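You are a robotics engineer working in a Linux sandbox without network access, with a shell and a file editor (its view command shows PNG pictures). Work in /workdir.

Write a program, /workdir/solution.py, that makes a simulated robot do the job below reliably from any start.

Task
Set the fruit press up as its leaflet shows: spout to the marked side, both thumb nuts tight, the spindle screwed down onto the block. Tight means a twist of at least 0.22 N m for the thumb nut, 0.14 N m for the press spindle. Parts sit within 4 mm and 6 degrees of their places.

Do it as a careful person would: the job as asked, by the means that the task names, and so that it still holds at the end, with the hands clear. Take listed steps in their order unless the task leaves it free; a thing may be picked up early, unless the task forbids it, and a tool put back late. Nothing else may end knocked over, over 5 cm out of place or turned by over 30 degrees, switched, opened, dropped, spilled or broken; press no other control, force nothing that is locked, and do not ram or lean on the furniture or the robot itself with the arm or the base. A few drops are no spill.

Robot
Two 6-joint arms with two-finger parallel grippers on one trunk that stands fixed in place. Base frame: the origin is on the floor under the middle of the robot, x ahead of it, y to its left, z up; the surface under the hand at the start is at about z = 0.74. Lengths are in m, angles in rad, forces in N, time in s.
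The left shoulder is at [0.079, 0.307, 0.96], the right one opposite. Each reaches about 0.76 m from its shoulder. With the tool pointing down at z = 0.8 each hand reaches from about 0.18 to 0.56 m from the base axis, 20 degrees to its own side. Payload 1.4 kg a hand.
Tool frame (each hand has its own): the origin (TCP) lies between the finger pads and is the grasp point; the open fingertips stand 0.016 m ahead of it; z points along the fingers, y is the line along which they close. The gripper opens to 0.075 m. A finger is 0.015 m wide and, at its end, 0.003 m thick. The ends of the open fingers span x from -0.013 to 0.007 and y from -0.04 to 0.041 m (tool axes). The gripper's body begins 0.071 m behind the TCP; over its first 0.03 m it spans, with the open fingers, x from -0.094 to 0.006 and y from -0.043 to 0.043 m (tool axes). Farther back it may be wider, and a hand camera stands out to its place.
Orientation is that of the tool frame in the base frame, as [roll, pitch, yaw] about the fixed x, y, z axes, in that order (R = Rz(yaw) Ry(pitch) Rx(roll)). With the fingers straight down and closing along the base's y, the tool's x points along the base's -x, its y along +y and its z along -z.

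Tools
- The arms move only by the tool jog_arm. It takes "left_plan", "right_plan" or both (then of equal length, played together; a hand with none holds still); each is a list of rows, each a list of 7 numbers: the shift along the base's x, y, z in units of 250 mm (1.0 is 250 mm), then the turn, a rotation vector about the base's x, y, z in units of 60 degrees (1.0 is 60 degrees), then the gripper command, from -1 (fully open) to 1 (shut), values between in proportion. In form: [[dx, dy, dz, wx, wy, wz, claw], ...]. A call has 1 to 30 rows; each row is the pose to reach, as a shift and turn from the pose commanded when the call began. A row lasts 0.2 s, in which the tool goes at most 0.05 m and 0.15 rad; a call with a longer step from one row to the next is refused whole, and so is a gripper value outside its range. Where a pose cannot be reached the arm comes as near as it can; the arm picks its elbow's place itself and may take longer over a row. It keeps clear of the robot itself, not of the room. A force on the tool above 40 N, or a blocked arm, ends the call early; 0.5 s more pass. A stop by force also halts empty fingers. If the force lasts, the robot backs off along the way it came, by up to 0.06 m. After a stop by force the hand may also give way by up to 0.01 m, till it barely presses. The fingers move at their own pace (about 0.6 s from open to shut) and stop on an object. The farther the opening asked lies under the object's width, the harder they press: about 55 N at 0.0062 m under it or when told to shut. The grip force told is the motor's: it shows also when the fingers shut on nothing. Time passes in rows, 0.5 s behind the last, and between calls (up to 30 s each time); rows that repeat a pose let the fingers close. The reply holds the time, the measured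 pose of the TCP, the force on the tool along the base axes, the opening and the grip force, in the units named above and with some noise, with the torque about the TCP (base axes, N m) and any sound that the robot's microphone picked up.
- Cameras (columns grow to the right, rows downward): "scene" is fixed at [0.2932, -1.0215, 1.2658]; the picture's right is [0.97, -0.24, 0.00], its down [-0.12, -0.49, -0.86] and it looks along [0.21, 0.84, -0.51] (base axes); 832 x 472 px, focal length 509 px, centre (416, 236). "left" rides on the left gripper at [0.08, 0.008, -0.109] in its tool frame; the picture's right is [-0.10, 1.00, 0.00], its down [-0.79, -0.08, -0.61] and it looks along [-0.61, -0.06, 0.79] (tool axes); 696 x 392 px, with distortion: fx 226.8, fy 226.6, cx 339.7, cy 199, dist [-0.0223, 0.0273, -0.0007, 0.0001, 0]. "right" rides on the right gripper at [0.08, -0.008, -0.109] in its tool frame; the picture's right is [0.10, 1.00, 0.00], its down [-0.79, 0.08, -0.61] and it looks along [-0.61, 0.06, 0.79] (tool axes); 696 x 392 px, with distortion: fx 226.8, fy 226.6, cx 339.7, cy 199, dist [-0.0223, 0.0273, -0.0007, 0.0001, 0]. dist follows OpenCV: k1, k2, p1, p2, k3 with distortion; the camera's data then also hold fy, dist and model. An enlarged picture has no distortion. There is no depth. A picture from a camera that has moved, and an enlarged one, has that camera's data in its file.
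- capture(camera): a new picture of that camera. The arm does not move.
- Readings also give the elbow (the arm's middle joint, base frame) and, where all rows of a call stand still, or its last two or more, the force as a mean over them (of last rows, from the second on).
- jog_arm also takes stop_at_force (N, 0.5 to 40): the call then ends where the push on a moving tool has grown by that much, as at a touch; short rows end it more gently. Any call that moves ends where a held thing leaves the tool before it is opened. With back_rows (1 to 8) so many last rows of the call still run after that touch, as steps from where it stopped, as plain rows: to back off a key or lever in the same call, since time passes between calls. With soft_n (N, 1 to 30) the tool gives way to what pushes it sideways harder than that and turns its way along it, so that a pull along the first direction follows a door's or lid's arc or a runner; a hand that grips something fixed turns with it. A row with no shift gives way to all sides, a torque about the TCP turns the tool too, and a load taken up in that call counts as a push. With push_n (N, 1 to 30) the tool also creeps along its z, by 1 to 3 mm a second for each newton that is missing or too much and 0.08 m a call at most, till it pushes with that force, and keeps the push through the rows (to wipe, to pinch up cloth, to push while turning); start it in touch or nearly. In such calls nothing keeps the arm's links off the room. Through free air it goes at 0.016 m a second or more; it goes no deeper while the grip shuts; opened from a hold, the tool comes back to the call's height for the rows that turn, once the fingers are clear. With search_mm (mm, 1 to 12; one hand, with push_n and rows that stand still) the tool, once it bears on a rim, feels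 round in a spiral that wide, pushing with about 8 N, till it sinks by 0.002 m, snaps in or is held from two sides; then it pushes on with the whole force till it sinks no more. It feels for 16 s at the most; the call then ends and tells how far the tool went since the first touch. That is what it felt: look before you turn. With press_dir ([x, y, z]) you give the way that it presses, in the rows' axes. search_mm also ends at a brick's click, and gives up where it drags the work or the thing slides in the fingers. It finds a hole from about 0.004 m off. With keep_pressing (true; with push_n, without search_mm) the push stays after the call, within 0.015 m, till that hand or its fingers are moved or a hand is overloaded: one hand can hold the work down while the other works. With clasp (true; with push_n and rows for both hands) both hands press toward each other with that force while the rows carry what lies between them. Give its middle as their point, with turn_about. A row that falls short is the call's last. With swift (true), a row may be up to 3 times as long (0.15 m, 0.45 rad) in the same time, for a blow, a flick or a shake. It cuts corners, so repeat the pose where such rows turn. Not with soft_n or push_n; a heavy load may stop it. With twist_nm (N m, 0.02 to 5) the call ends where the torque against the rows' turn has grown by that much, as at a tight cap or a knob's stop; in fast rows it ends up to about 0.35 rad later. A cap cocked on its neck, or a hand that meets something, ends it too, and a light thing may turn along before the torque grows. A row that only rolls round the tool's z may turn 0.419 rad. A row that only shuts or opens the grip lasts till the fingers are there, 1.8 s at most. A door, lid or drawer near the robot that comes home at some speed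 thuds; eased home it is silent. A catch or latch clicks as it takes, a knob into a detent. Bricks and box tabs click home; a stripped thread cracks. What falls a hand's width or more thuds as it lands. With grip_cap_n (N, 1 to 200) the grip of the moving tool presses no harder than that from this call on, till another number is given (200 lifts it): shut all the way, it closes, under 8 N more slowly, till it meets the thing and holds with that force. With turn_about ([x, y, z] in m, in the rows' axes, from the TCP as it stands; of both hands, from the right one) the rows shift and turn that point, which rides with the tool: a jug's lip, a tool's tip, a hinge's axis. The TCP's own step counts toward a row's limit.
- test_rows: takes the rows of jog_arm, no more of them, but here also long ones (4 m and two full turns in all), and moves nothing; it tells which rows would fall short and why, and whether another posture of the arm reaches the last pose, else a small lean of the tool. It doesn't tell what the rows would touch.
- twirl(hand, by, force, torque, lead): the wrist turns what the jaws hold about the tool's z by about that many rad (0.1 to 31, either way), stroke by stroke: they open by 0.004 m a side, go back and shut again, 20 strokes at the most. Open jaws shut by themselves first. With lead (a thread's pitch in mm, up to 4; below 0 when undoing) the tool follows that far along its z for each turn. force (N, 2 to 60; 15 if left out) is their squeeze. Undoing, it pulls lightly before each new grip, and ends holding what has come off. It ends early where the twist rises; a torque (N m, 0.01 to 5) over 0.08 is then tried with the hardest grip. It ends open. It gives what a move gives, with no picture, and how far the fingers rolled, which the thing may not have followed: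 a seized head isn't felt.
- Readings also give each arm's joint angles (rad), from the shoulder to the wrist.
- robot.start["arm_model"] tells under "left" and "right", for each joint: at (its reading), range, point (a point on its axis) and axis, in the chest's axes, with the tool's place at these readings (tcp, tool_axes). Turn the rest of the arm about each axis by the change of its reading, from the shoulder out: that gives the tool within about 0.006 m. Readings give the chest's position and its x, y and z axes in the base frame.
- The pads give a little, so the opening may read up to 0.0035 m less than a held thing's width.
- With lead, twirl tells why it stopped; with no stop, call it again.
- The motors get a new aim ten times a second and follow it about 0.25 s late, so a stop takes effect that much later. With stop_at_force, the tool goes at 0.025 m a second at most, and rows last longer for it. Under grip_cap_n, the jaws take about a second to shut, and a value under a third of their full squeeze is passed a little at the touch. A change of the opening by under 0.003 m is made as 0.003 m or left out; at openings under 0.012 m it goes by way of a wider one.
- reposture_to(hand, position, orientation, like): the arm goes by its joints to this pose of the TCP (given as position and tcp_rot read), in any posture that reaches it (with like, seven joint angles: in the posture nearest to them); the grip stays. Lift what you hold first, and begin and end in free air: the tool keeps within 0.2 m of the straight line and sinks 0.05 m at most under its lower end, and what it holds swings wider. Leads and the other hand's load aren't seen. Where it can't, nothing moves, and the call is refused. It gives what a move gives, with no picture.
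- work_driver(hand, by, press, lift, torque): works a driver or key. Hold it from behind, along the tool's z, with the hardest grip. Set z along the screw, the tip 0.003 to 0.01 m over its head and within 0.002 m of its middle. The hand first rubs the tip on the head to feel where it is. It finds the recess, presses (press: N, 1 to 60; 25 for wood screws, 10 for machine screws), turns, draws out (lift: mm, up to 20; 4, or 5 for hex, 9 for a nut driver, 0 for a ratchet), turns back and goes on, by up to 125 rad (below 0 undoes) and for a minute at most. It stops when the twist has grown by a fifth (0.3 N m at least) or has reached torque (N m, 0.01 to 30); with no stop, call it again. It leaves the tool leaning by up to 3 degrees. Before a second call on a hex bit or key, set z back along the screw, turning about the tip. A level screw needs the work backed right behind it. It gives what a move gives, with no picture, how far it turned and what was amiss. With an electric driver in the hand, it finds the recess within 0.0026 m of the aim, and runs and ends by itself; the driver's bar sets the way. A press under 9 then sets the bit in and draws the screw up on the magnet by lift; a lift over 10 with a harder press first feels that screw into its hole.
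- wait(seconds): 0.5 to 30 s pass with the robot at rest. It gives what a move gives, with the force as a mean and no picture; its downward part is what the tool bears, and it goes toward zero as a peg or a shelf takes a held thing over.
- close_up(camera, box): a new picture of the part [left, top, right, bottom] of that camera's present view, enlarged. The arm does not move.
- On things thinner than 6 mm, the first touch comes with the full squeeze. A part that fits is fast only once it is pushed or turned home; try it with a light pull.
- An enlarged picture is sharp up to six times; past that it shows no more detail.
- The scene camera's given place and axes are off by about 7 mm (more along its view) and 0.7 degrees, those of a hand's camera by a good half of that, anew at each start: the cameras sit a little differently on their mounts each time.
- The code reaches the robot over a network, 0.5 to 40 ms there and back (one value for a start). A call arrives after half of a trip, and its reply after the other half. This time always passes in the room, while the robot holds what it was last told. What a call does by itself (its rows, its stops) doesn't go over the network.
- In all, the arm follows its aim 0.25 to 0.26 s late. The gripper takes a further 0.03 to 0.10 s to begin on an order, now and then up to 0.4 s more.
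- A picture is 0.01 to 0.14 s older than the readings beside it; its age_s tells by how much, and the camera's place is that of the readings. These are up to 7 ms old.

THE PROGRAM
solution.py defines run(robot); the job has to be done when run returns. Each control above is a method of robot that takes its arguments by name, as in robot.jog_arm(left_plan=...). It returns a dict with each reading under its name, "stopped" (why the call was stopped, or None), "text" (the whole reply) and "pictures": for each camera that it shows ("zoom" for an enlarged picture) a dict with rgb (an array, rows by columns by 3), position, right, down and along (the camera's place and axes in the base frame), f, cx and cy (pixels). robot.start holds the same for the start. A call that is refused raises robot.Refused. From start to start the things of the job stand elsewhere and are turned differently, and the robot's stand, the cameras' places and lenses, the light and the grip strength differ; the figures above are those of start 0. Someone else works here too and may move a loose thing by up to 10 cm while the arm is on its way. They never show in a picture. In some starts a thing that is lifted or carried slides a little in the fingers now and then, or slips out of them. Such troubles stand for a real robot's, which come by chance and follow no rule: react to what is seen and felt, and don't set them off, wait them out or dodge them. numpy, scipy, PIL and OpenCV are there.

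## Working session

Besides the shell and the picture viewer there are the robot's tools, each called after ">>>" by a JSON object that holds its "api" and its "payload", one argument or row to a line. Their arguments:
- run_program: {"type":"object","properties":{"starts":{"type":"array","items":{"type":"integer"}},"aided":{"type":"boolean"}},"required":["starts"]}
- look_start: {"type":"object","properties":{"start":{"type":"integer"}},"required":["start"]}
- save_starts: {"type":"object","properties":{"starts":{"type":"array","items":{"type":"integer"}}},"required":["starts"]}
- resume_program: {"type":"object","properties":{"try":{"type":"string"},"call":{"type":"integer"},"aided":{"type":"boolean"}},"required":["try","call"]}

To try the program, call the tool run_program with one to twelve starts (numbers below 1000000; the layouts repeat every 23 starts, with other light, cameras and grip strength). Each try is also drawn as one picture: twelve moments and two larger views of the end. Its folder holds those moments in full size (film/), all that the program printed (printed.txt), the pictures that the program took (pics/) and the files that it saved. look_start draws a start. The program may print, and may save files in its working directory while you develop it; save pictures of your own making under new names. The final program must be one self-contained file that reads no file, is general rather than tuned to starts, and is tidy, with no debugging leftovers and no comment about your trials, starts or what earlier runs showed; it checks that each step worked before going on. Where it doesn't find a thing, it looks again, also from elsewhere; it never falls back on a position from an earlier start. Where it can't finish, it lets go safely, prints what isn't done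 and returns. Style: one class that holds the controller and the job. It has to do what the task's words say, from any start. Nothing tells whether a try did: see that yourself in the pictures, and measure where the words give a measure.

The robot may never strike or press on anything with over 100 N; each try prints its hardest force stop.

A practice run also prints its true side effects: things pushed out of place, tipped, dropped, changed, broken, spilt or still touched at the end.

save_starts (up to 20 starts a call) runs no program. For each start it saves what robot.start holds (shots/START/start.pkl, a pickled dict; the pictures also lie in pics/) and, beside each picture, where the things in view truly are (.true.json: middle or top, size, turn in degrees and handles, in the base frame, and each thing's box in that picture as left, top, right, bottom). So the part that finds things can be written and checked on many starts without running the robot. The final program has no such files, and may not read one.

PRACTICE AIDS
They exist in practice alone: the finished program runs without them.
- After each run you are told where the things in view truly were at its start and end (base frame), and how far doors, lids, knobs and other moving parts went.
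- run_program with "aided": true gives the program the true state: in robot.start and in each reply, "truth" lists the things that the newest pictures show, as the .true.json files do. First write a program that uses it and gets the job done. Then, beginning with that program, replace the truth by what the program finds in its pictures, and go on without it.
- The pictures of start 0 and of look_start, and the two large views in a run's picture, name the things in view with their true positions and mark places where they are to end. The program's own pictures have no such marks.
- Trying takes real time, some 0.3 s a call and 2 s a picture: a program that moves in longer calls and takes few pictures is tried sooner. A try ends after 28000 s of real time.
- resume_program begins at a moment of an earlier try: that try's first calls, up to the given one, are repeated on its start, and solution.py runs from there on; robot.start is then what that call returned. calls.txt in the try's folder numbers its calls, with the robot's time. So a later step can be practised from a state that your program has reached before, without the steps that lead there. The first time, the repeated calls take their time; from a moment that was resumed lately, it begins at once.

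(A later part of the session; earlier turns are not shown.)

```bash
cd /workdir; cat src/d_vision.py src/g_sight.py
```

```text
# Matching a shape's edges to a picture.

def features(rgb):
    """Brightness and two colour differences, on a log scale so that the light matters little."""
    red, green, blue = cv2.split(np.log(cv2.GaussianBlur(rgb.astype(np.float32), (0, 0), 0.8) + 25))
    return np.dstack([(red + green + blue) / 3, 1.5 * (red - green), 1.3 * ((red + green) / 2 - blue)])


def project(picture, points):
    local = apply(inv(picture["pose"]), points)
    return local[..., :2] / np.maximum(local[..., 2:], 1e-3) * picture["f"] + picture["centre"]


def sample(image, pixels):
    return cv2.remap(image, pixels.astype(np.float32), None, cv2.INTER_LINEAR, borderMode=cv2.BORDER_REPLICATE)


def in_view(picture, pixels):
    return ((pixels > 3) & (pixels < np.array(picture["rgb"].shape[1::-1]) - 4)).all(-1)


def blocked(bodies, eye, points, pad=0.001):
    result = np.zeros(len(points), bool)
    rays = unit(points - eye)
    for form, pose in bodies:
        middle = apply(pose, form["middle"])[0] - eye
        near = np.flatnonzero(middle @ middle - np.maximum(rays @ middle, 0) ** 2 < (form["radius"] + 0.005) ** 2)
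        if len(near):
            local = inv(pose)
            result[near] |= hidden(form, apply(local, eye)[0], apply(local, points[near]), pad)
    return result


def outline(picture, form, pose, bodies):
    """The edge points of a shape that the picture shows: places, pixels and normals."""
    eye = picture["pose"][:3, 3]
    points, tangents = contours(form, apply(inv(pose), eye)[0])
    points, tangents = apply(pose, points), tangents @ pose[:3, :3].T
    pixels = project(picture, points)
    seen = in_view(picture, pixels) & (abs((tangents * unit(points - eye)).sum(1)) < 0.985)
    seen[seen] = ~(blocked([(form, pose)], eye, points[seen], -0.0004) | blocked(bodies, eye, points[seen]))
    along = unit(project(picture, points[seen] + 1e-4 * tangents[seen]) - pixels[seen])
    return points[seen], pixels[seen], along[:, ::-1] * [-1, 1]


def crossings(picture, pixels, normals, reach):
    """Where edges cross each normal within reach (pixels), and how clear they are (0 to 1)."""
    track = pixels[:, None] + np.arange(-reach - 2, reach + 3)[:, None] * normals[:, None]
    sideways = (normals[:, ::-1] * [1.5, -1.5])[:, None]
    profile = sum(sample(picture["features"], track + k * sideways) for k in (-1, 0, 1))
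    slope = norm(profile[:, 2:] - profile[:, :-2], axis=2) / 6
    before, here, after = slope[:, :-2], slope[:, 1:-1], slope[:, 2:]
    peak = (here > before) & (here >= after)
    places = np.arange(-reach, reach + 1) + peak * 0.5 * (before - after) / np.minimum(before - 2 * here + after, -1e-9)
    return places, peak * here ** 2 / (here ** 2 + 0.04 ** 2)


def edge_tensor(picture, blur):
    image = cv2.GaussianBlur(picture["features"], (0, 0), blur)
    across, down = (cv2.Sobel(image, -1, dx, 1 - dx) * max(1, blur) / 8 for dx in (1, 0))
    tensor = np.dstack([(across * across).sum(2), (across * down).sum(2), (down * down).sum(2)])
    total = tensor[..., :1] + tensor[..., 2:]
    return tensor / np.sqrt((total + 1e-9) * (total + 0.04 ** 2))


def slide(picture, form, pose, bodies, reach):
    """Shifts a pose across the view, by up to reach (m), to where its outline lies on edges best."""
    points, pixels, normals = outline(picture, form, pose, bodies)
    if len(points) < 12:
        return pose
    scale = picture["f"] / apply(inv(picture["pose"]), points)[:, 2].mean()
    stride = max(1.0, reach * scale / 22)
    steps = np.arange(-22, 23) * stride
    steps = np.stack(np.meshgrid(steps, steps), -1).reshape(-1, 2)
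    steps = steps[norm(steps, axis=1) <= reach * scale + 1]
    some = slice(None, None, len(points) // 250 + 1)
    tensor = sample(edge_tensor(picture, 0.7 * stride), pixels[some, None] + steps)
    x, y = normals[some].T[..., None]
    match = np.square(tensor[..., 0] * x * x + 2 * tensor[..., 1] * x * y + tensor[..., 2] * y * y).mean(0)
    best = steps[np.argmax(match * (1 - 0.1 * (norm(steps, axis=1) / (reach * scale + 1)) ** 2))]
    eye, middle = picture["pose"][:3, 3], points.mean(0)
    moved = middle + picture["pose"][:3, :2] @ best / scale
    return shift(*(eye + unit(moved - eye) * norm(middle - eye) - middle)) @ pose


def match(pictures, form, guess, doubt, bodies=(), reach=0.0, widths=(9, 6, 4, 3, 2, 2), start=None):
    """Fits a shape's pose to the edges in pictures, given a guess and its covariance.

    Gives the pose, its covariance and the share of its outline that lies on edges.
    """
    pose = guess if start is None else start
    pose = slide(pictures[0], form, pose, bodies, reach) if reach else pose
    prior = inv(doubt)
    for width in widths:
        rows = []
        for picture in pictures:
            points, pixels, normals = outline(picture, form, pose, bodies)
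            if len(points):
                local = apply(inv(picture["pose"]), points)
                slope = np.c_[normals, -(normals * local[:, :2]).sum(1) / local[:, 2]] * picture["f"] / local[:, 2:]
                slope = slope @ picture["pose"][:3, :3].T
                rows.append((np.c_[slope, np.cross(points - pose[:3, 3], slope)],
                             *crossings(picture, pixels, normals, width + 2)))
        if sum(len(row[0]) for row in rows) < 20:
            return guess, doubt, 0.0
        jacobian, places, strengths = (np.vstack(column) for column in zip(*rows))
        step, pull = np.zeros(6), prior @ gap(pose, guess)
        for sigma in width / np.array([2, 2.5, 3]):
            misses = places - (jacobian @ step)[:, None]
            weights = strengths * np.exp(-0.5 * (misses / sigma) ** 2)
            weights /= (weights.sum(1, keepdims=True) + 0.15) * 9 * sigma ** 2
            information = jacobian.T @ (jacobian * weights.sum(1, keepdims=True)) + prior
            step = np.linalg.solve(information, jacobian.T @ (weights * places).sum(1) + pull)
        pose = nudge(pose, step)
    tolerance = np.maximum(1.0, 0.0003 * norm(jacobian[:, :3], axis=1, keepdims=True))
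    return pose, inv(information), (strengths * np.exp(-0.5 * (misses / tolerance) ** 2)).max(1).mean()




def seek(picture, form, guess, doubt, bodies, reach, tries=8, enough=0.66):
    """Matches a shape from its guessed pose and, unless that fits well, from poses around it."""
    best = match([picture], form, guess, doubt, bodies, reach)
    for offset in np.random.default_rng(0).multivariate_normal(np.zeros(6), doubt, tries):
        if best[2] < enough:
            fit = match([picture], form, guess, doubt, bodies, reach, (14, 9, 6, 4, 3, 2, 2), nudge(guess, offset))
            best = max(best, fit, key=lambda each: each[2])
    return best
    # Seeing.

    def picture(self, hand, point=None, radius=None):
        """A picture of a hand's camera, enlarged around a point if one is given."""
        lens, pose = self.lenses[hand], self.tool(hand) @ self.mount(hand)
        size = np.array(lens["rgb"].shape[1::-1])
        middle, half = size / 2, size / 2
        if point is not None:
            local = apply(inv(pose), point)[0]
            depth = max(local[2], 0.02)
            half = half * np.clip(radius * lens["f"] * norm(local) / depth ** 2 / half[1], 1 / 6, 1)
            middle = np.clip(local[:2] / depth * lens["f"] + [lens["cx"], lens["cy"]], half, size - half)
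        edges = np.r_[middle - half, middle + half].round().astype(int).tolist()
        shot = self.robot.close_up(camera=hand, box=edges)["pictures"]["zoom"]
        return dict(rgb=shot["rgb"], features=features(shot["rgb"]), f=shot["f"], pose=pose,
                    centre=np.array([shot["cx"], shot["cy"]]) - 0.5)

    def screens(self, hand, *without):
        """What may hide a thing from this hand's camera."""
        bodies = self.things(*without)
        for side in SIDE:
            arm = self.arm(side)
            bodies += (arm[2:5] if side == hand else arm[:6]) + (arm[6:] if self.held[side] and self.held[side][0] not in without else [])
        return bodies

    def view(self, hand, name, pose, unlike=(), beside=(), margin=0.03, wide=False):
        """Takes a hand's camera to where it sees a thing well, unlike the given eyes, and clear of beside."""
        form = SHAPES[name]
        point = apply(pose, form["middle"])[0]
        nearest = max(0.3 if wide else 0.2, 2.2 * form["radius"])
        low, high = (nearest, -PI, 0.4, -0.5, 0.3, -0.4), (nearest + 0.25, PI, 1.35, 0.5, 0.5, 0.4)
        far, bearing, down, roll, up, aside = self.random.uniform(low, high, (5000, 6)).T
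        cameras = (shift(*point) @ turn("z", bearing) @ turn("y", PI / 2 + down) @ turn("z", PI / 2 + roll)
                   @ shift(z=-far) @ turn("x", -up) @ turn("y", aside))
        joints = self.joints_for(hand, cameras @ inv(self.mount(hand)))
        costs = norm((joints - self.joints(hand)) * EFFORT, axis=1) + 2 * far + 0.5 * abs(down - 0.85)
        for eye in unlike:
            costs += np.exp(-(1 - abs(unit(cameras[:, :3, 3] - point) @ unit(eye - point))) / 0.2)
        order = np.flatnonzero(slack(joints) > 0.08)
        order = order[np.argsort(costs[order])[:240]]
        others = self.things(name) + self.arm(OTHER[hand]) + list(beside)
        order = order[clearance(self.arm(hand, joints[order]), others + [(form, pose)]) > margin][:50]
        points = apply(pose, form["points"][::len(form["points"]) // 40])
        for index in order:
            costs[index] += 1.5 * blocked(others, cameras[index, :3, 3], points).mean()
        return any(self.travel(hand, joints[index]) for index in order[np.argsort(costs[order])[:4]])

    def find_fingers(self, hand):
        """Measures how the camera sits on its mount, from where it sees the open fingertips."""
        picture = self.picture(hand, apply(self.tool(hand), (0, 0, 0.006))[0], 0.036)
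        picture["pose"] = mount = self.mounts[hand]
        guesses = shift(*np.outer(mount[:3, 2], np.linspace(-0.009, 0.009, 7)))
        tips, _, score = max((match([picture], FINGERTIPS, guess, spread(0.004, 0.004, 0.002, 0.002), reach=0.012)
                              for guess in guesses), key=lambda fit: fit[2])
        if score > 0.62:
            self.mounts[hand] = shift(*-tips[:3, 3]) @ mount
        return score

    def sight(self, hand, doubt, reach):
        """Looks at the frame, and corrects the arms' readings by what is seen."""
        frame = self.places["frame"]
        picture = self.picture(hand, apply(frame, (0, 0, 0.08))[0], 0.14)
        lever = frame[:3, 3] - picture["pose"][:3, 3]
        seen, covariance, score = seek(picture, SHAPES["frame"], frame, carried(doubt, lever),
                                       self.screens(hand, "frame"), reach, 16)
        if score > 0.55:
            covariance = covariance + carried(spread(0.0006, 0.0006, 0.0016, 0.0016), lever)
            self.sights.append((hand, self.joints(hand), inv(picture["pose"]) @ seen,
                                inv(np.linalg.cholesky(covariance))))
            self.calibrate()
        return score

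    def calibrate(self):
        """Fits both arms' errors and the frame's place to all the sights of the frame."""
        frame, count = self.places["frame"], len(ERROR_SPREAD)
        groups = {hand: [np.array(column) for column in zip(*(s[1:] for s in self.sights if s[0] == hand))]
                  for hand in SIDE}

        def unpack(values):
            errors = dict(zip(SIDE, USUAL_ERRORS + values[3:].reshape(2, count) * ERROR_SPREAD))
            return nudge(frame, np.r_[values[:2], 0, 0, 0, values[2]] * 0.1), errors

        def misses(values):
            place, errors = unpack(values)
            result = [values]
            for hand, first in self.first_joints.items():
                drift = true_links(hand, first, errors[hand])[-1] - links(hand, first)[-1]
                result.append(drift[:3, 3] / 0.006)
                if groups[hand]:
                    joints, seen, weights = groups[hand]
                    mount = nudge(EYE, np.r_[0, 0, 0, errors[hand][18:]]) @ self.mounts[hand]
                    cameras = true_links(hand, joints, errors[hand])[-1] @ mount
                    result.append((weights @ gap(place, cameras @ seen)[..., None]).ravel())
            return np.concatenate(result)

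        start = np.r_[0, 0, 0, np.ravel([(self.errors[hand] - USUAL_ERRORS) / ERROR_SPREAD for hand in SIDE])]
        fit = least_squares(misses, start, loss="soft_l1", f_scale=2.5, max_nfev=10)
        self.places["frame"], self.errors = unpack(fit.x)

    def learn_arm(self, hand):
        """Views the frame from several sides, so that the arm's errors become known."""
        eyes, count = [], 0
        for _ in range(9):
            self.view(hand, "frame", self.places["frame"], eyes, margin=0.04 if count else 0.055)
            eyes.append((self.tool(hand) @ self.mount(hand))[:3, 3])
            doubt = spread(0.005, 0.005, 0.015, 0.015) if count else spread(0.012, 0.012, 0.04, 0.05)
            count += self.sight(hand, doubt, 0.025 if count else 0.07) > 0.55
            if count == 5:
                return self.park(hand)
        raise RuntimeError("the press frame can't be made out")

    def close_look(self, hand, name, pose, slop=0.012):
        form = SHAPES[name]
        return self.picture(hand, apply(pose, form["middle"])[0], form["radius"] + slop)

    def look(self, hand, name, reach=0.015):
        """Finds a standing part near its known place. Tells whether it is there."""
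        guess = self.places[name]
        doubt = spread(0.6 * reach, 0.002, 0.08 if name == "spindle" else 0.006, 0.3 if "nut" in name else 0.08)
        pose, _, score = seek(self.close_look(hand, name, guess, reach), SHAPES[name], guess, doubt,
                              self.screens(hand, name), reach)
        self.note("look", hand, name, guess, pose, score)
        if score > 0.5:
            self.places[name] = pose
        return score > 0.5

    def bearing(self, hand):
        """The move that takes a camera from its reckoned place to where the frame shows it to be, with its covariance."""
        frame = self.places["frame"]
        picture = self.picture(hand, apply(frame, (0, 0, 0.095))[0], 0.135)
        doubt = carried(spread(0.003, 0.003, 0.006, 0.006), frame[:3, 3] - picture["pose"][:3, 3])
        seen, covariance, score = seek(picture, SHAPES["frame"], frame, doubt, self.screens(hand, "frame"), 0.008, 3, 0.6)
        self.note("bearing", hand, "frame", frame, seen, score)
        return (frame @ inv(seen), covariance) if score > 0.45 else (EYE, doubt)

    def gauge(self, name, guess, hands, doubt):
        """Measures a part's pose against the frame, with the cameras of these hands. None if it isn't seen."""
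        information, pull, scores = inv(doubt), np.zeros(6), []
        for hand in hands:
            fix, blur = self.bearing(hand)
            picture = self.close_look(hand, name, inv(fix) @ guess)
            picture["pose"] = fix @ picture["pose"]
            pose, covariance, score = seek(picture, SHAPES[name], guess, 2 * doubt, self.screens(hand, name), 0.01, 4, 0.6)
            self.note("gauge", hand, name, guess, pose, score)
            if score > 0.45:
                ray = np.r_[pose[:3, 3] - picture["pose"][:3, 3], 0, 0, 0]
                weight = inv(covariance + carried(blur, pose[:3, 3] - self.places["frame"][:3, 3])
                             + np.outer(ray, ray) * 0.005 ** 2 + spread(0.0001, 0.0001, 0.003, 0.003))
                information, pull = information + weight, pull + weight @ gap(guess, pose)
                scores.append(score)
        return nudge(guess, np.linalg.solve(information, pull)) if scores else None

    def note(self, *items):
        pass
```

```bash
cd /workdir; cat src/i_move.py src/k_screw.py; cat dev/hook.py dev/devp.py dev/e7.py dev/e5.py
```

```text
    # Moving parts.

    def stance_costs(self, hand, name, poses, rise):
        """What it costs to stand at each grip of a part in each pose, to back off and to rise from there."""
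        part = PARTS[name]
        tools = poses[:, None] @ part["grips"]
        stages = np.array([tools, tools @ shift(z=-RUN_UP / 2), tools @ shift(z=-RUN_UP), shift(z=rise) @ tools])
        joints = self.joints_for(hand, stages)
        free = slack(joints).min(0)
        costs = np.where((free > 0.03) & (abs(tools[..., 2, 1]) < 0.4), 0.15 / (abs(free) + 0.05), np.inf)
        index = np.nonzero(np.isfinite(costs))
        if len(index[0]):
            bodies = self.arm(hand, joints[(slice(None), *index)], part["gape"])[:6]
            rooms = clearance(bodies, self.things(name), TABLE_Z - 0.003)
            room = np.minimum(rooms.min(0), rooms[2] - 0.006)
            costs[index] += np.where(room > 0.0025, 0.005 / abs(room), np.inf) + 0.3 * (1 + tools[index][:, 2, 2])
        return costs + part["penalties"] / 2

    def seat_costs(self, hand, name, seats):
        """The stance costs at a seat, for grips that also leave a straight way between it and free air."""
        part = PARTS[name]
        costs = self.stance_costs(hand, name, seats, part["depth"] + HOVER)
        costs[:, part["penalties"] >= ROUGH] = np.inf
        index = np.nonzero(np.isfinite(costs))
        if len(index[0]):
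            offsets = EXITS @ self.places["frame"][:3, :3].T + [0, 0, part["depth"] + HOVER]
            poses = rigid(np.eye(3), offsets)[:, :, None] @ seats[index[0]]
            joints = self.joints_for(hand, poses @ part["grips"][index[1]])
            bodies = self.arm(hand, joints, part["gape"])[:6] + [(SHAPES[name], poses)]
            rooms = np.where(slack(joints) > 0.03, clearance(bodies, self.things(name)), 0)
            room = np.where(rooms > MARGIN, np.minimum.accumulate(rooms, axis=1), 0).max((0, 1))
            costs[index] += np.where(room > 0.006, 0.004 / (abs(room) + 1e-9), np.inf)
        return costs

    def seat_of(self, name):
        """Where a part belongs, upright, as the parts under it stand now."""
        part = PARTS[name]
        below = self.places[part["on"]]
        return rigid(self.places["frame"][:3, :3], (below @ part["at"])[:3, 3])

    def seat_turns(self, name):
        return ANY_WAY if name == "spindle" else PARTS[name]["turns"]

    def best_move(self, name, takes, puts):
        """The cheapest hand, grip, turn at the start and turn at the end, from the costs at both ends."""
        options = []
        for hand in SIDE:
            totals = takes[hand].min(0) + puts[hand].min(0)
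            grip = np.argmin(totals)
            options.append((totals[grip], hand, grip, np.argmin(takes[hand][:, grip]), np.argmin(puts[hand][:, grip])))
        return min(options)

    def free_spots(self, name, count):
        """Poses in which a part could be put down on the table for a new grip."""
        now, frame = self.places[name], self.places["frame"]
        x, y, spin = self.random.uniform((-0.42, -0.24, -PI), (0.42, 0.12, PI), (20 * count, 3)).T
        middle = apply(now, SHAPES[name]["middle"])[0]
        height = 0 if name == "spindle" else now[2, 3] - TABLE_Z
        spots = frame @ shift(x, y, -frame[2, 3] - height) @ turn("z", spin) @ shift(-middle[0], -middle[1]) @ now
        above = np.array([spots, shift(z=0.08) @ spots])
        return spots[clearance([(SHAPES[name], above)], self.things(name), 0).min(0) > 0.03][:count]

    def plan(self, name):
        """The next move of a part: hand, grip, the part's pose now and then, and whether that is its seat."""
        part = PARTS[name]
        starts, seats = self.places[name] @ part["turns"], self.seat_of(name) @ self.seat_turns(name)
        takes = {hand: self.stance_costs(hand, name, starts, LIFT) for hand in SIDE}
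        puts = {hand: self.seat_costs(hand, name, seats) for hand in SIDE}
        cost, hand, grip, first, last = self.best_move(name, takes, puts)
        best = (cost, hand, grip, starts[first], seats[last], True)
        if cost > 4.5:
            for number, spot in enumerate(self.free_spots(name, 200)):
                if number > 50 and best[0] < 50:
                    break
                ways = spot @ part["turns"]
                there = {hand: self.stance_costs(hand, name, ways, LIFT) for hand in SIDE}
                cost, hand, grip, first, last = self.best_move(name, takes, there)
                cost += min(self.best_move(name, there, puts)[0], 100) + 0.5
                if cost < best[0]:
                    best = (cost, hand, grip, starts[first], ways[last], False)
        if np.isinf(best[0]):
            raise RuntimeError(f"no hand can reach the {name}")
        self.note("plan", name, best)
        return best[1:]

    def take(self, hand, name, grip, start):
        """Grips a part and lifts it. Tells whether the hand now holds it."""
        part = PARTS[name]
        goal = start @ part["grips"][grip]
        self.park(OTHER[hand])
        self.gape[hand] = part["gape"]
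        if not self.travel(hand, self.joints_for(hand, goal @ shift(z=-RUN_UP))):
            return False
        for back in (0.025, 0):
            before = self.places[name]
            if not self.look(hand, name):
                return False
            move = gap(before, self.places[name])
            if len(part["turns"]) > 2:
                goal = shift(*move[:3]) @ goal
            else:
                goal = shift(*self.places[name][:3, 3]) @ turn("z", move[5]) @ shift(*-before[:3, 3]) @ goal
            self.glide(hand, goal @ shift(z=-back), 0.3)
        self.settle(hand, goal)
        width = self.jaws(hand, 0)
        self.held[hand] = (name, inv(self.tool(hand)) @ self.places.pop(name))
        self.aims[hand] = self.read_pose(hand)
        self.glide(hand, shift(z=LIFT) @ goal, 0.25)
        self.settle(hand, shift(z=LIFT) @ goal, 0.003)
        self.note("took", hand, name, width, self.reading[hand + "_grip_width"])
        return self.check_hold(hand)

    def check_hold(self, hand):
        """Looks how a part lies in the fingers. Tells whether it is still there."""
        name, pose = self.held[hand]
        guess = self.tool(hand) @ pose
        seen, _, score = seek(self.close_look(hand, name, guess), SHAPES[name], guess, spread(0.002, 0.002, 0.04, 0.04),
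                              self.screens(hand, name), 0.008)
        self.note("hold", hand, name, guess, seen, score)
        if score > 0.45:
            self.held[hand] = (name, inv(self.tool(hand)) @ seen)
        return score > 0.45

    def tool_for(self, hand, pose):
        """The tool pose that brings the held part to a pose, at whatever turn the hand has it if it is round."""
        return pose @ inv(self.held[hand][1])

    def let_go(self, hand):
        name, pose = self.held[hand]
        self.relax(hand)
        tool = self.tool(hand)
        self.places[name], self.held[hand] = tool @ pose, None
        self.jaws(hand, PARTS[name]["gape"])
        self.glide(hand, tool @ shift(z=-RUN_UP), 0.3)

    def put_down(self, hand, spot):
        goal = self.tool_for(hand, spot)
        if not self.travel(hand, self.joints_for(hand, shift(z=LIFT) @ goal)):
            return False
        self.glide(hand, shift(z=-0.001) @ goal, 0.2)
        self.let_go(hand)
        return True

    def measure_load(self, hand, hands):
        name, pose = self.held[hand]
        seen = self.gauge(name, self.tool(hand) @ pose, hands, spread(0.003, 0.003, 0.04, 0.04))
        if seen is not None:
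            self.held[hand] = (name, inv(self.tool(hand)) @ seen)
        return seen

    def insert(self, hand, seat):
        """Lines the held part up over its seat and lowers it in."""
        name, watcher = self.held[hand][0], OTHER[hand]
        depth = PARTS[name]["depth"]
        above = self.joints_for(hand, self.tool_for(hand, shift(z=depth + HOVER) @ seat))
        path = self.arm(hand, above)[:6] + self.arm(hand, self.joints_for(hand, self.tool_for(hand, seat)))[:6]
        eye = (self.tool(hand, above) @ self.mount(hand))[:3, 3]
        if not self.travel(hand, above):
            return False
        hands = [hand, watcher] if self.view(watcher, name, shift(z=depth) @ seat, [eye], path, wide=True) else [hand]
        brink = shift(z=depth + 0.003) @ seat
        for _ in range(3):
            seen = self.measure_load(hand, hands)
            if seen is None:
                return False
            miss = gap(seen, brink)
            self.note("miss", name, miss)
            if norm(miss[:2]) < 0.001 and abs(miss[2]) < 0.003 and norm(miss[3:5]) < 0.015:
                break
            self.settle(hand, self.tool_for(hand, brink), 0.0003)
        for height in np.r_[depth, depth - 0.003, depth - 0.006, np.arange(depth - 0.012, -0.004, -0.008), -0.004]:
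            self.glide(hand, self.tool_for(hand, shift(z=height) @ seat), 0.15)
            self.note("miss", name, gap(self.tool(hand) @ self.held[hand][1], seat))
        self.note("miss", name, gap(self.measure_load(hand, hands), seat))
        self.let_go(hand)
        seen = self.gauge(name, self.places[name], hands, spread(0.003, 0.003, 0.03, 0.04))
        self.note("seated", name, seen, seat)
        self.places[name] = seen
        return True

    def fetch(self, name):
        for _ in range(4):
            hand, grip, start, end, final = self.plan(name)
            part = self.places[name]
            if not self.take(hand, name, grip, start):
                raise RuntimeError("take")
            end = end @ inv(start) @ part
            if final:
                if not self.insert(hand, end):
                    raise RuntimeError("insert")
                return
            self.put_down(hand, end)
            self.look(hand, name)
    # Screwing.

    def sweep(self, name, height, drop):
        """The hand, tilt and last heading for quarter turns of a part about its upright axis."""
        headings, span = np.radians(np.arange(-180, 180, 5)), 21
        points = apply(self.places[name], [(0, 0, height), (0, 0, height - drop)])
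        tools = np.array([pinch(point, headings[:, None], TILTS) for point in points])
        options = []
        for hand in SIDE:
            joints = self.joints_for(hand, tools)
            free = slack(joints).min(0)
            costs = np.where(free > 0.03, 0.15 / (abs(free) + 0.05) + 0.5 * (1 - np.cos(TILTS)), np.inf)
            index = np.nonzero(np.isfinite(costs))
            if len(index[0]):
                bodies = self.arm(hand, joints[(slice(None), *index)], FULL_GAPE if name == "spindle" else PARTS[name]["gape"])
                room = clearance(bodies[:6], self.things(name)).min(0)
                costs[index] += np.where(room > 0.002, 0.003 / abs(room), np.inf)
            worst = np.max([np.roll(costs, -step, 0) for step in range(span)], 0)
            last, tilt = np.unravel_index(np.argmin(worst), worst.shape)
            options.append((worst[last, tilt], hand, TILTS[tilt], headings[last + 0] + np.radians(5)))
        self.note("sweep", name, options)
        return min(options)[1:]

    def twist(self, hand):
        """The torque that resists a clockwise turn about the upright axis through the pinch."""
        lever = -self.read_pose(hand)[:3, :3] @ PINCH
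        return self.reading[hand + "_moment"][2] + np.cross(lever, self.reading[hand + "_contact_force"])[2]


import pickle, time, traceback
np.set_printoptions(precision=4, suppress=True, linewidth=200)
NAMES={'slatted press basket':'basket','juice pan':'pan','pressing plate':'plate','packing block':'block','cross beam':'beam','thumb nut':'nut','spindle rest':'rest','press spindle':'spindle','press frame':'frame'}
def truepose(t):
    c=np.array(t['centre'],float); Y=turn('z',np.radians(t['yaw']))
    if t['name']=='press spindle': return shift(*c)@Y@turn('x',np.radians(t['tilt']))@shift(z=-.048)
    c[2]-=t['size'][2]/2
    if t['tilt']==0: c[2]=t['foot_top_z'][0]
    return shift(*c)@Y@shift(y=.016*(t['name']=='juice pan'))
class Spy:
    def __init__(s,robot):
        s.robot=robot; s.start=robot.start; s.Refused=robot.Refused; s.log=[]; s.tag=None; s.truth=robot.start.get('truth',[]); s.n=0; s.extra=None; s.t=0
    def __getattr__(s,name):
        def f(**k):
            t=time.time(); r=getattr(s.robot,name)(**k); s.n+=1
            e={a:b for a,b in r.items() if a!='pictures'}; e['pictures']={c:{a:b for a,b in p.items() if a!='rgb'} for c,p in r.get('pictures',{}).items()}
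            s.log.append(dict(n=s.n,name=name,tag=s.tag,args=k,r=e,real=time.time()-t,extra=s.extra() if s.extra and name=='close_up' else None))
            if r.get('truth'): s.truth=r['truth']
            if 'time_s' in r: s.t=r['time_s']
            if r.get('stopped'): print(f'  [{s.n}] stopped:',r['stopped'])
            for line in r.get('text','').split('\n'):
                if name!='close_up' and not line.startswith(('left_','right_','time_s','chest','truth','left joints','right joints','stops so far')) and line.strip(): print(f'  [{s.n}] text:',line[:300])
            return r
        return f
    def save(s): pickle.dump(s.log,open('log.pkl','wb'))
def true_places(truth):
    out={}; k=0
    for t in truth:
        n=NAMES.get(t['name'])
        if n=='nut': k+=1; n=f'nut {k}'
        if n: out[n]=truepose(t)
    return out
def mm(g): return np.round(np.r_[g[:3]*1000,np.degrees(g[3:])],1).tolist()
_print=print; _out=[]
def print(*a,**k):
    _out.append(' '.join(str(x) for x in a))
def flush(tail=0):
    open('dev.txt','w').write('\n'.join(_out)+'\n')
    for l in (_out[-tail:] if tail else []): _print(l[:200])
class Dev(Press):
    def __init__(s,robot):
        s.spy=Spy(robot); d=pickle.loads(SNAP) if SNAP else {}
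        if d: s.spy.start=dict(robot.start); s.spy.start['pictures']=d['lenses']; s.spy.n=d.pop('n')
        Press.__init__(s,s.spy); s.t0=time.time(); s.__dict__.update(d)
        s.spy.extra=lambda: dict(places=dict(s.places),errors=dict(s.errors),mounts=dict(s.mounts),reading={k:v for k,v in s.reading.items() if k not in('pictures','text','arm_model')},held=dict(s.held))
    def true(s,name,near):
        c=[truepose(t) for t in s.spy.truth if NAMES.get(t['name'])==name.split()[0]]
        return min(c,key=lambda P:norm(P[:3,3]-near[:3,3])) if c else None
    def vs(s,name,pose):
        T=s.true(name,pose); F=s.true('frame',EYE)
        if F is not None: s.F=F
        if T is None or not hasattr(s,'F'): return ''
        return 'vs true '+str(mm(gap(T,s.F@inv(s.places['frame'])@pose)))
    def note(s,what,*a):
        head=f'[{s.spy.n} {s.spy.t:.0f}s] {what}'
        if what in('look','bearing','gauge','hold'):
            h,n,g,p,sc=a; s.spy.log[-1].update(tag=what,fit=(n,g,p,sc)); print(head,h,n,round(sc,2),mm(gap(g,p)),s.vs(n,p) if what in('gauge','look') else '')
        elif what=='plan':
            n,b=a; G=PARTS[n]['grips'][b[2]]; T=b[3]@G; U=b[4]@G; print(head,n,b[1],'at',apply(G,PINCH)[0],'cost',round(b[0],2),'final' if b[5] else f'stage {b[4][:2,3]}','tilt',round(np.degrees(np.arccos(-T[2,2]))),round(np.degrees(np.arccos(-U[2,2]))),'heading',round(np.degrees(np.arctan2(T[1,1],T[0,1]))-90),round(np.degrees(np.arctan2(U[1,1],U[0,1]))-90))
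        elif what=='miss': h=[h for h in SIDE if s.held[h]][0]; print(head,a[0],mm(a[1]),'F',s.reading[h+'_contact_force'],s.vs(a[0],s.tool(h)@s.held[h][1]))
        elif what=='seated': print(head,a[0],None if a[1] is None else (mm(gap(a[2],a[1])),s.vs(a[0],a[1]),'z',round(a[1][2,3]-.74,4)))
        else: print(head,*[round(x,4) if isinstance(x,float) else x for x in a])
    def seeded(s):
        s.places=true_places(s.spy.truth); F=s.F=s.places['frame']; s.places['leaflet']=F@shift(0.05,0.21,0)
        for h in SIDE:
            s.travel(h,np.array([0,-.5,1.7,1.5,0,0])); print('fingers',s.find_fingers(h)); s.park(h)
        for h in SIDE: s.learn_arm(h)
        print('frame',mm(gap(F,s.places['frame']))); D=s.places['frame']@inv(F)
        s.places={k:v if k=='frame' else D@v for k,v in s.places.items()}
    KEEP=('places','sights','held','gape','errors','mounts','first_joints','aims','F','random')
    def snap(s,label=''):
        d={k:getattr(s,k) for k in s.KEEP if hasattr(s,k)}; d['lenses']={h:{k:(v if k!='rgb' else np.zeros(v.shape[:2]+(0,))) for k,v in p.items()} for h,p in s.lenses.items()}
        d['n']=s.spy.n; pickle.dump(d,open(f'snap{s.spy.n}.pkl','wb')); print('SNAP',s.spy.n,label); flush()
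    def done(s,tail=0):
        print('real',round(time.time()-s.t0),'sim',s.spy.t,'calls',s.spy.n,'in calls',round(sum(l['real'] for l in s.spy.log))); s.spy.save(); flush(tail)
def nut(p,name,n=0):
    t=[t for t in p.spy.truth if NAMES.get(t['name'])==name.split()[0]]
    t=min(t,key=lambda t:norm(np.array(t['centre'])-p.places[name][:3,3])) if t else None
    return t and (t['centre'],t['yaw'],t['tilt'])
def run(robot):
    p=Dev(robot)
    try:
        h='right'; 
        for ax,d in ((1,.0004),(1,-.0004),(2,-.0004),(2,.0004),(0,.0004),(0,-.0004)):
            o=[]; a=np.array(p.reading[h+'_position'])
            for k in range(12):
                row=[0]*6+[-1]; row[ax]=d/.25; p.reading=p.robot.jog_arm(right_plan=[row]); o.append(np.round((np.array(p.reading[h+'_position'])-a)*1e4).astype(int))
            print('R ramp',ax,d,*[' '.join(map(str,c))+' |' for c in np.array(o).T])
        p.seeded(); p.places['block']=p.places['block']
        p.fetch('beam'); p.fetch('nut 1'); print('R',nut(p,'beam'),nut(p,'nut 1'))
        name='nut 1'; hand,tilt,last=p.sweep(name,.0155,.008); p.park(OTHER[hand]); p.gape[hand]=PARTS[name]['gape']
        H=last+np.array([0,PI/4,PI/2]); C=[]
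        at=lambda c,hd: pinch(c+[0,0,.0155],hd,tilt)
        assert p.travel(hand,p.joints_for(hand,at(p.places[name][:3,3],H[0])@shift(z=-.03)))
        for hd in H:
            p.play(hand,p.paced(hand,p.joints_for(hand,blend(p.tool(hand),at(p.places[name][:3,3],hd)@shift(z=-.015),8)),.6))
            assert p.look(hand,name,.006); C.append(p.places[name][:3,3].copy())
        C=np.array(C); dz=0
        def arc(a,b,z0,z1):
            hs=np.linspace(a,b,13); return np.array([at(np.array([np.interp(x,H,C[:,i]) for i in range(3)])+[0,0,z],x) for x,z in zip(hs,np.linspace(z0,z1,13))])
        p.glide(hand,arc(H[2],H[0],0,0)[0],.3)
        for k in range(30):
            A=arc(H[2],H[0],dz,dz-.002); p.settle(hand,A[0],.0015); w=p.jaws(hand,0,grip_cap_n=12); t0=p.twist(hand); G=p.reading[hand+'_grasp_force']; p.aims[hand]=p.read_pose(hand); assert w>.02
            st=p.play(hand,p.paced(hand,p.joints_for(hand,A),.8),twist_nm=.3); t1=p.twist(hand); F=p.reading[hand+'_contact_force']; m=mm(gap(p.tool(hand),A[-1]))
            if st: break
            p.relax(hand); p.jaws(hand,PARTS[name]['gape']); p.play(hand,p.paced(hand,p.joints_for(hand,arc(H[0],H[2],dz,dz)),1))
            p.places[name][:3,3]=C[2]+[0,0,dz]; p.look(hand,name,.004); dz=p.places[name][2,3]-C[2,2]
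            print('R',k,round(p.spy.t),'w',w,G,'tw',round(t0,2),round(t1,2),F,m,'dz',round(dz*1000,1),nut(p,name))
        print('R stop',st,k,w,t0,t1,F,m,nut(p,name))
        for cap in (12,25,200):
            p.relax(hand); p.jaws(hand,PARTS[name]['gape']); now=H[0]+m[5]*-PI/180; p.play(hand,p.paced(hand,p.joints_for(hand,arc(H[0],H[2],dz,dz)),1)) if cap>12 else p.glide(hand,arc(H[2],H[0],dz,dz)[0],.5)
            p.settle(hand,arc(H[2],H[0],dz,dz)[0],.0015); w=p.jaws(hand,0,grip_cap_n=cap); p.aims[hand]=p.read_pose(hand); o=[]; T0=p.tool(hand)
            for j in range(14):
                p.play(hand,p.joints_for(hand,np.array([shift(*C[2])@turn('z',-.06)@shift(*-C[2])@p.tool(hand)]*3))); p.spy.capture(camera=hand)
                o.append((round(np.degrees(gap(p.tool(hand),T0)[5])),round(p.twist(hand),2),p.reading[hand+'_grip_width'],nut(p,name)[1]))
            print('R cap',cap,w,p.reading[hand+'_grasp_force'],o)
        p.relax(hand); p.jaws(hand,PARTS[name]['gape'],grip_cap_n=200); p.glide(hand,p.tool(hand)@shift(z=-.05))
    except Exception: print(traceback.format_exc()); p.snap('error')
    finally: p.done()
def run(robot):
    p=Dev(robot)
    try:
        if not SNAP: p.seeded(); p.snap('seeded')
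        for h in SIDE:
            if p.held[h]: n=p.held[h][0]; print(p.insert(h,p.seat_of(n))); p.snap(n)
        for n in ('pan','basket','plate','block','beam','nut 1'):
            if norm((p.places[n]-p.seat_of(n))[:3,3])>.012: p.fetch(n); p.snap(n)
    except Exception: print(traceback.format_exc()); p.snap('error')
    finally: p.done()
```

```bash
cd /workdir; cat dev/lib.py dev/rlog.py dev/mont.py
```

```text
import glob,sys,os,pickle,json,time
import numpy as np
np.set_printoptions(precision=4,suppress=True,linewidth=170)
def source(upto='z'):
    return '\n\n'.join(open(f).read().rstrip('\n')+'\n' for f in sorted(glob.glob('/workdir/src/*.py')) if os.path.basename(f)[0]<=upto)
exec(compile(source(),'sol','exec'))
from rlog import load
from mont import mont
def readpose(r,h): return rigid(Rotation.from_euler('xyz',r[h+'_tcp_rot']).as_matrix(), r[h+'_position'])
CAM0={h:rigid(np.array([[-0.0974*s,-0.787,-0.6092],[0.9953,-0.077*s,-0.0597*s],[0,-0.6122,0.7907]]),(0.0801,0.0079*s,-0.109)) for h,s in SIDE.items()}
for h in CAM0: CAM0[h][:3,:3]=Rotation.from_matrix(CAM0[h][:3,:3]).as_matrix()
def loadpic(l):
    p=dict(l['pic']); p['rgb']=cv2.imread(p['file'])[...,::-1].copy()
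    if 'dist' in p:
        K=np.array([[p['f'],0,p['cx']-.5],[0,p['fy'],p['cy']-.5],[0,0,1]]); K2=K.copy(); K2[1,1]=p['f']; p['rgb']=cv2.undistort(p['rgb'],K,np.array(p['dist'],float),None,K2)
    p['features']=features(p['rgb']); p['hand']=l['args']['camera']; p['read']=l['read']; p['centre']=np.array([p['cx'],p['cy']])-.5
    p['pose']=rigid(np.array([p['right'],p['down'],p['along']],float).T,p['position'])
    if p['hand']!='scene': p['pose']=readpose(l['read'],p['hand'])@CAM0[p['hand']]
    return p
def draw(pic,items,bodies=(),k=2,crop=True,r=16):
    im=cv2.resize(np.ascontiguousarray(pic['rgb'][...,::-1]),None,fx=k,fy=k,interpolation=cv2.INTER_CUBIC); allp=[]
    for j,(form,pose) in enumerate(items):
        _,uv,_=outline(pic,form,pose,list(bodies)+[it for i,it in enumerate(items) if i!=j]); uv=(uv+.5)*k-.5; allp.append(uv)
        for p in uv: cv2.circle(im,(int(p[0]*16),int(p[1]*16)),r,[(255,255,0),(0,255,0),(255,0,255)][j%3],-1,cv2.LINE_AA,4)
    allp=np.vstack(allp)
    if crop and len(allp):
        a=np.maximum(allp.min(0)-25,0).astype(int); b=(allp.max(0)+25).astype(int); im=im[a[1]:b[1],a[0]:b[0]]
    return im
def truepose(t):
    c=np.array(t['centre'],float); Y=turn('z',np.radians(t['yaw']))
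    if t['name']=='press spindle': return shift(*c)@Y@turn('x',np.radians(t['tilt']))@shift(z=-.048)
    c[2]=t['foot_top_z'][0]
    return shift(*c)@Y@shift(y=.016*(t['name']=='juice pan'))
def bundle(pics,Ms,make,par,free,rounds=4,L=4,bodies=lambda i:(),sig=1.0):
    for it in range(rounds):
        sh=make(par); A=np.zeros((len(free),)*2); b=np.zeros(len(free)); sc=[]
        shs=[make({**par,k:par[k]+1e-5}) for k in free]
        for i,pic in enumerate(pics):
            Ms[i],_,s=match([pic],sh,Ms[i],spread(.01,.01,.1,.1),bodies(i),widths=(L,3,2)); sc.append(s); M=Ms[i]
            eye=pic['pose'][:3,3]; e=apply(inv(M),eye)[0]
            q,uv,nrm=outline(pic,sh,M,bodies(i)); allq=apply(M,contours(sh,e)[0])
            idx=[np.argmin(norm(allq-x,axis=1)) for x in q]
            Jp=np.array([((project(pic,apply(M,contours(s2,e)[0][idx]))-uv)*nrm).sum(1)/1e-5 for s2 in shs]).T
            pos,st=crossings(pic,uv,nrm,L+2)
            local=apply(inv(pic['pose']),q)
            g=(np.c_[nrm,-(nrm*local[:,:2]).sum(1)/local[:,2]]*pic['f']/local[:,2:])@pic['pose'][:3,:3].T; J=np.c_[g,np.cross(q-M[:3,3],g)]
            w=st*np.exp(-.5*(pos/sig)**2); w=w/(w.sum(1)+.15)[:,None]; W=w.sum(1); y=(w*pos).sum(1)
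            Hi=inv(J.T@(J*W[:,None])+np.eye(6)*1); B=Jp.T@(J*W[:,None])
            A+=Jp.T@(Jp*W[:,None])-B@Hi@B.T; b+=Jp.T@y-B@Hi@J.T@y
        d=np.linalg.solve(A+np.eye(len(free))/.001**2,b)*1.3
        for k,v in zip(free,d): par[k]+=v
    print({k:round(float(v)*1000,2) for k,v in par.items()},np.round(sc,2))
    return par
def spypic(l):
    p=dict(l['pic']); p['rgb']=cv2.imread(p['file'])[...,::-1].copy(); p['features']=features(p['rgb']); p['hand']=h=l['args']['camera']
    p['centre']=np.array([p['cx'],p['cy']])-.5; p['x']=x=l['extra']; p['tag']=l['tag']; p['n']=l['n']; p['truth']=l['r'].get('truth')
    p['q']=solve(h,readpose(x['reading'],h)); e=x['errors'][h]
    p['tool']=true_links(h,p['q'],e)[-1] if len(e)>15 else links(h,p['q']+sagged(h,p['q'],e))[-1]; p['pose']=p['tool']@nudge(EYE,np.r_[0,0,0,e[-3:]])@x['mounts'][h]
    return p
exec(open('/workdir/dev/hook.py').read().split('_print=print')[0])
import types
def restore(run,n=None):
    L=load(run); st=int(run.split('start')[1])
    l=[l for l in L if l['extra'] and (n is None or l['n']<=n)][-1]; x=l['extra']
    start=dict(x['reading']); start['pictures']={h:dict(json.load(open(glob.glob(f'/workdir/runs/{run}*')[0]+f'/pics/000_{h}.json')),rgb=np.zeros((392,696,3))) for h in SIDE}
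    P=Press(types.SimpleNamespace(start=start)); P.places=dict(x['places']); P.errors=dict(x['errors']); P.mounts=dict(x['mounts']); P.held=dict(x['held'])
    P.gape={h:start[h+'_grip_width'] for h in SIDE}
    return P,L
import pickle,glob,json,cv2,numpy as np,os
def load(run):
    run=glob.glob(f'/workdir/runs/{run}*')[0]
    log=pickle.load(open(run+'/log.pkl','rb'))
    files=sorted(glob.glob(run+'/pics/*.png'),key=lambda f:int(os.path.basename(f).split('_')[0]))
    k=sum(len(l['r']['pictures']) for l in log); files=files[len(files)-k:]
    i=0; last=None
    for l in log:
        if 'left_position' in l['r']: last=l['r']
        l['read']=last
        for c,p in l['r']['pictures'].items():
            p['file']=files[i]; i+=1; l['pic']=p
    return log
import sys,cv2,numpy as np
def mont(ims,cols,out,scale=1):
    ims=[cv2.imread(i) if isinstance(i,str) else i for i in ims]
    ims=[cv2.resize(i,None,fx=scale,fy=scale,interpolation=cv2.INTER_AREA if scale<1 else cv2.INTER_CUBIC) if scale!=1 else i for i in ims]
    H=max(i.shape[0] for i in ims);W=max(i.shape[1] for i in ims); rows=-(-len(ims)//cols)
    M=np.zeros((H*rows,W*cols,3),np.uint8)
    for k,i in enumerate(ims): M[k//cols*H:k//cols*H+i.shape[0],k%cols*W:k%cols*W+i.shape[1]]=i
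    cv2.imwrite(out,M)
if __name__=='__main__': mont(sys.argv[3:],int(sys.argv[1]),'/tmp/m.png',float(sys.argv[2]))
```

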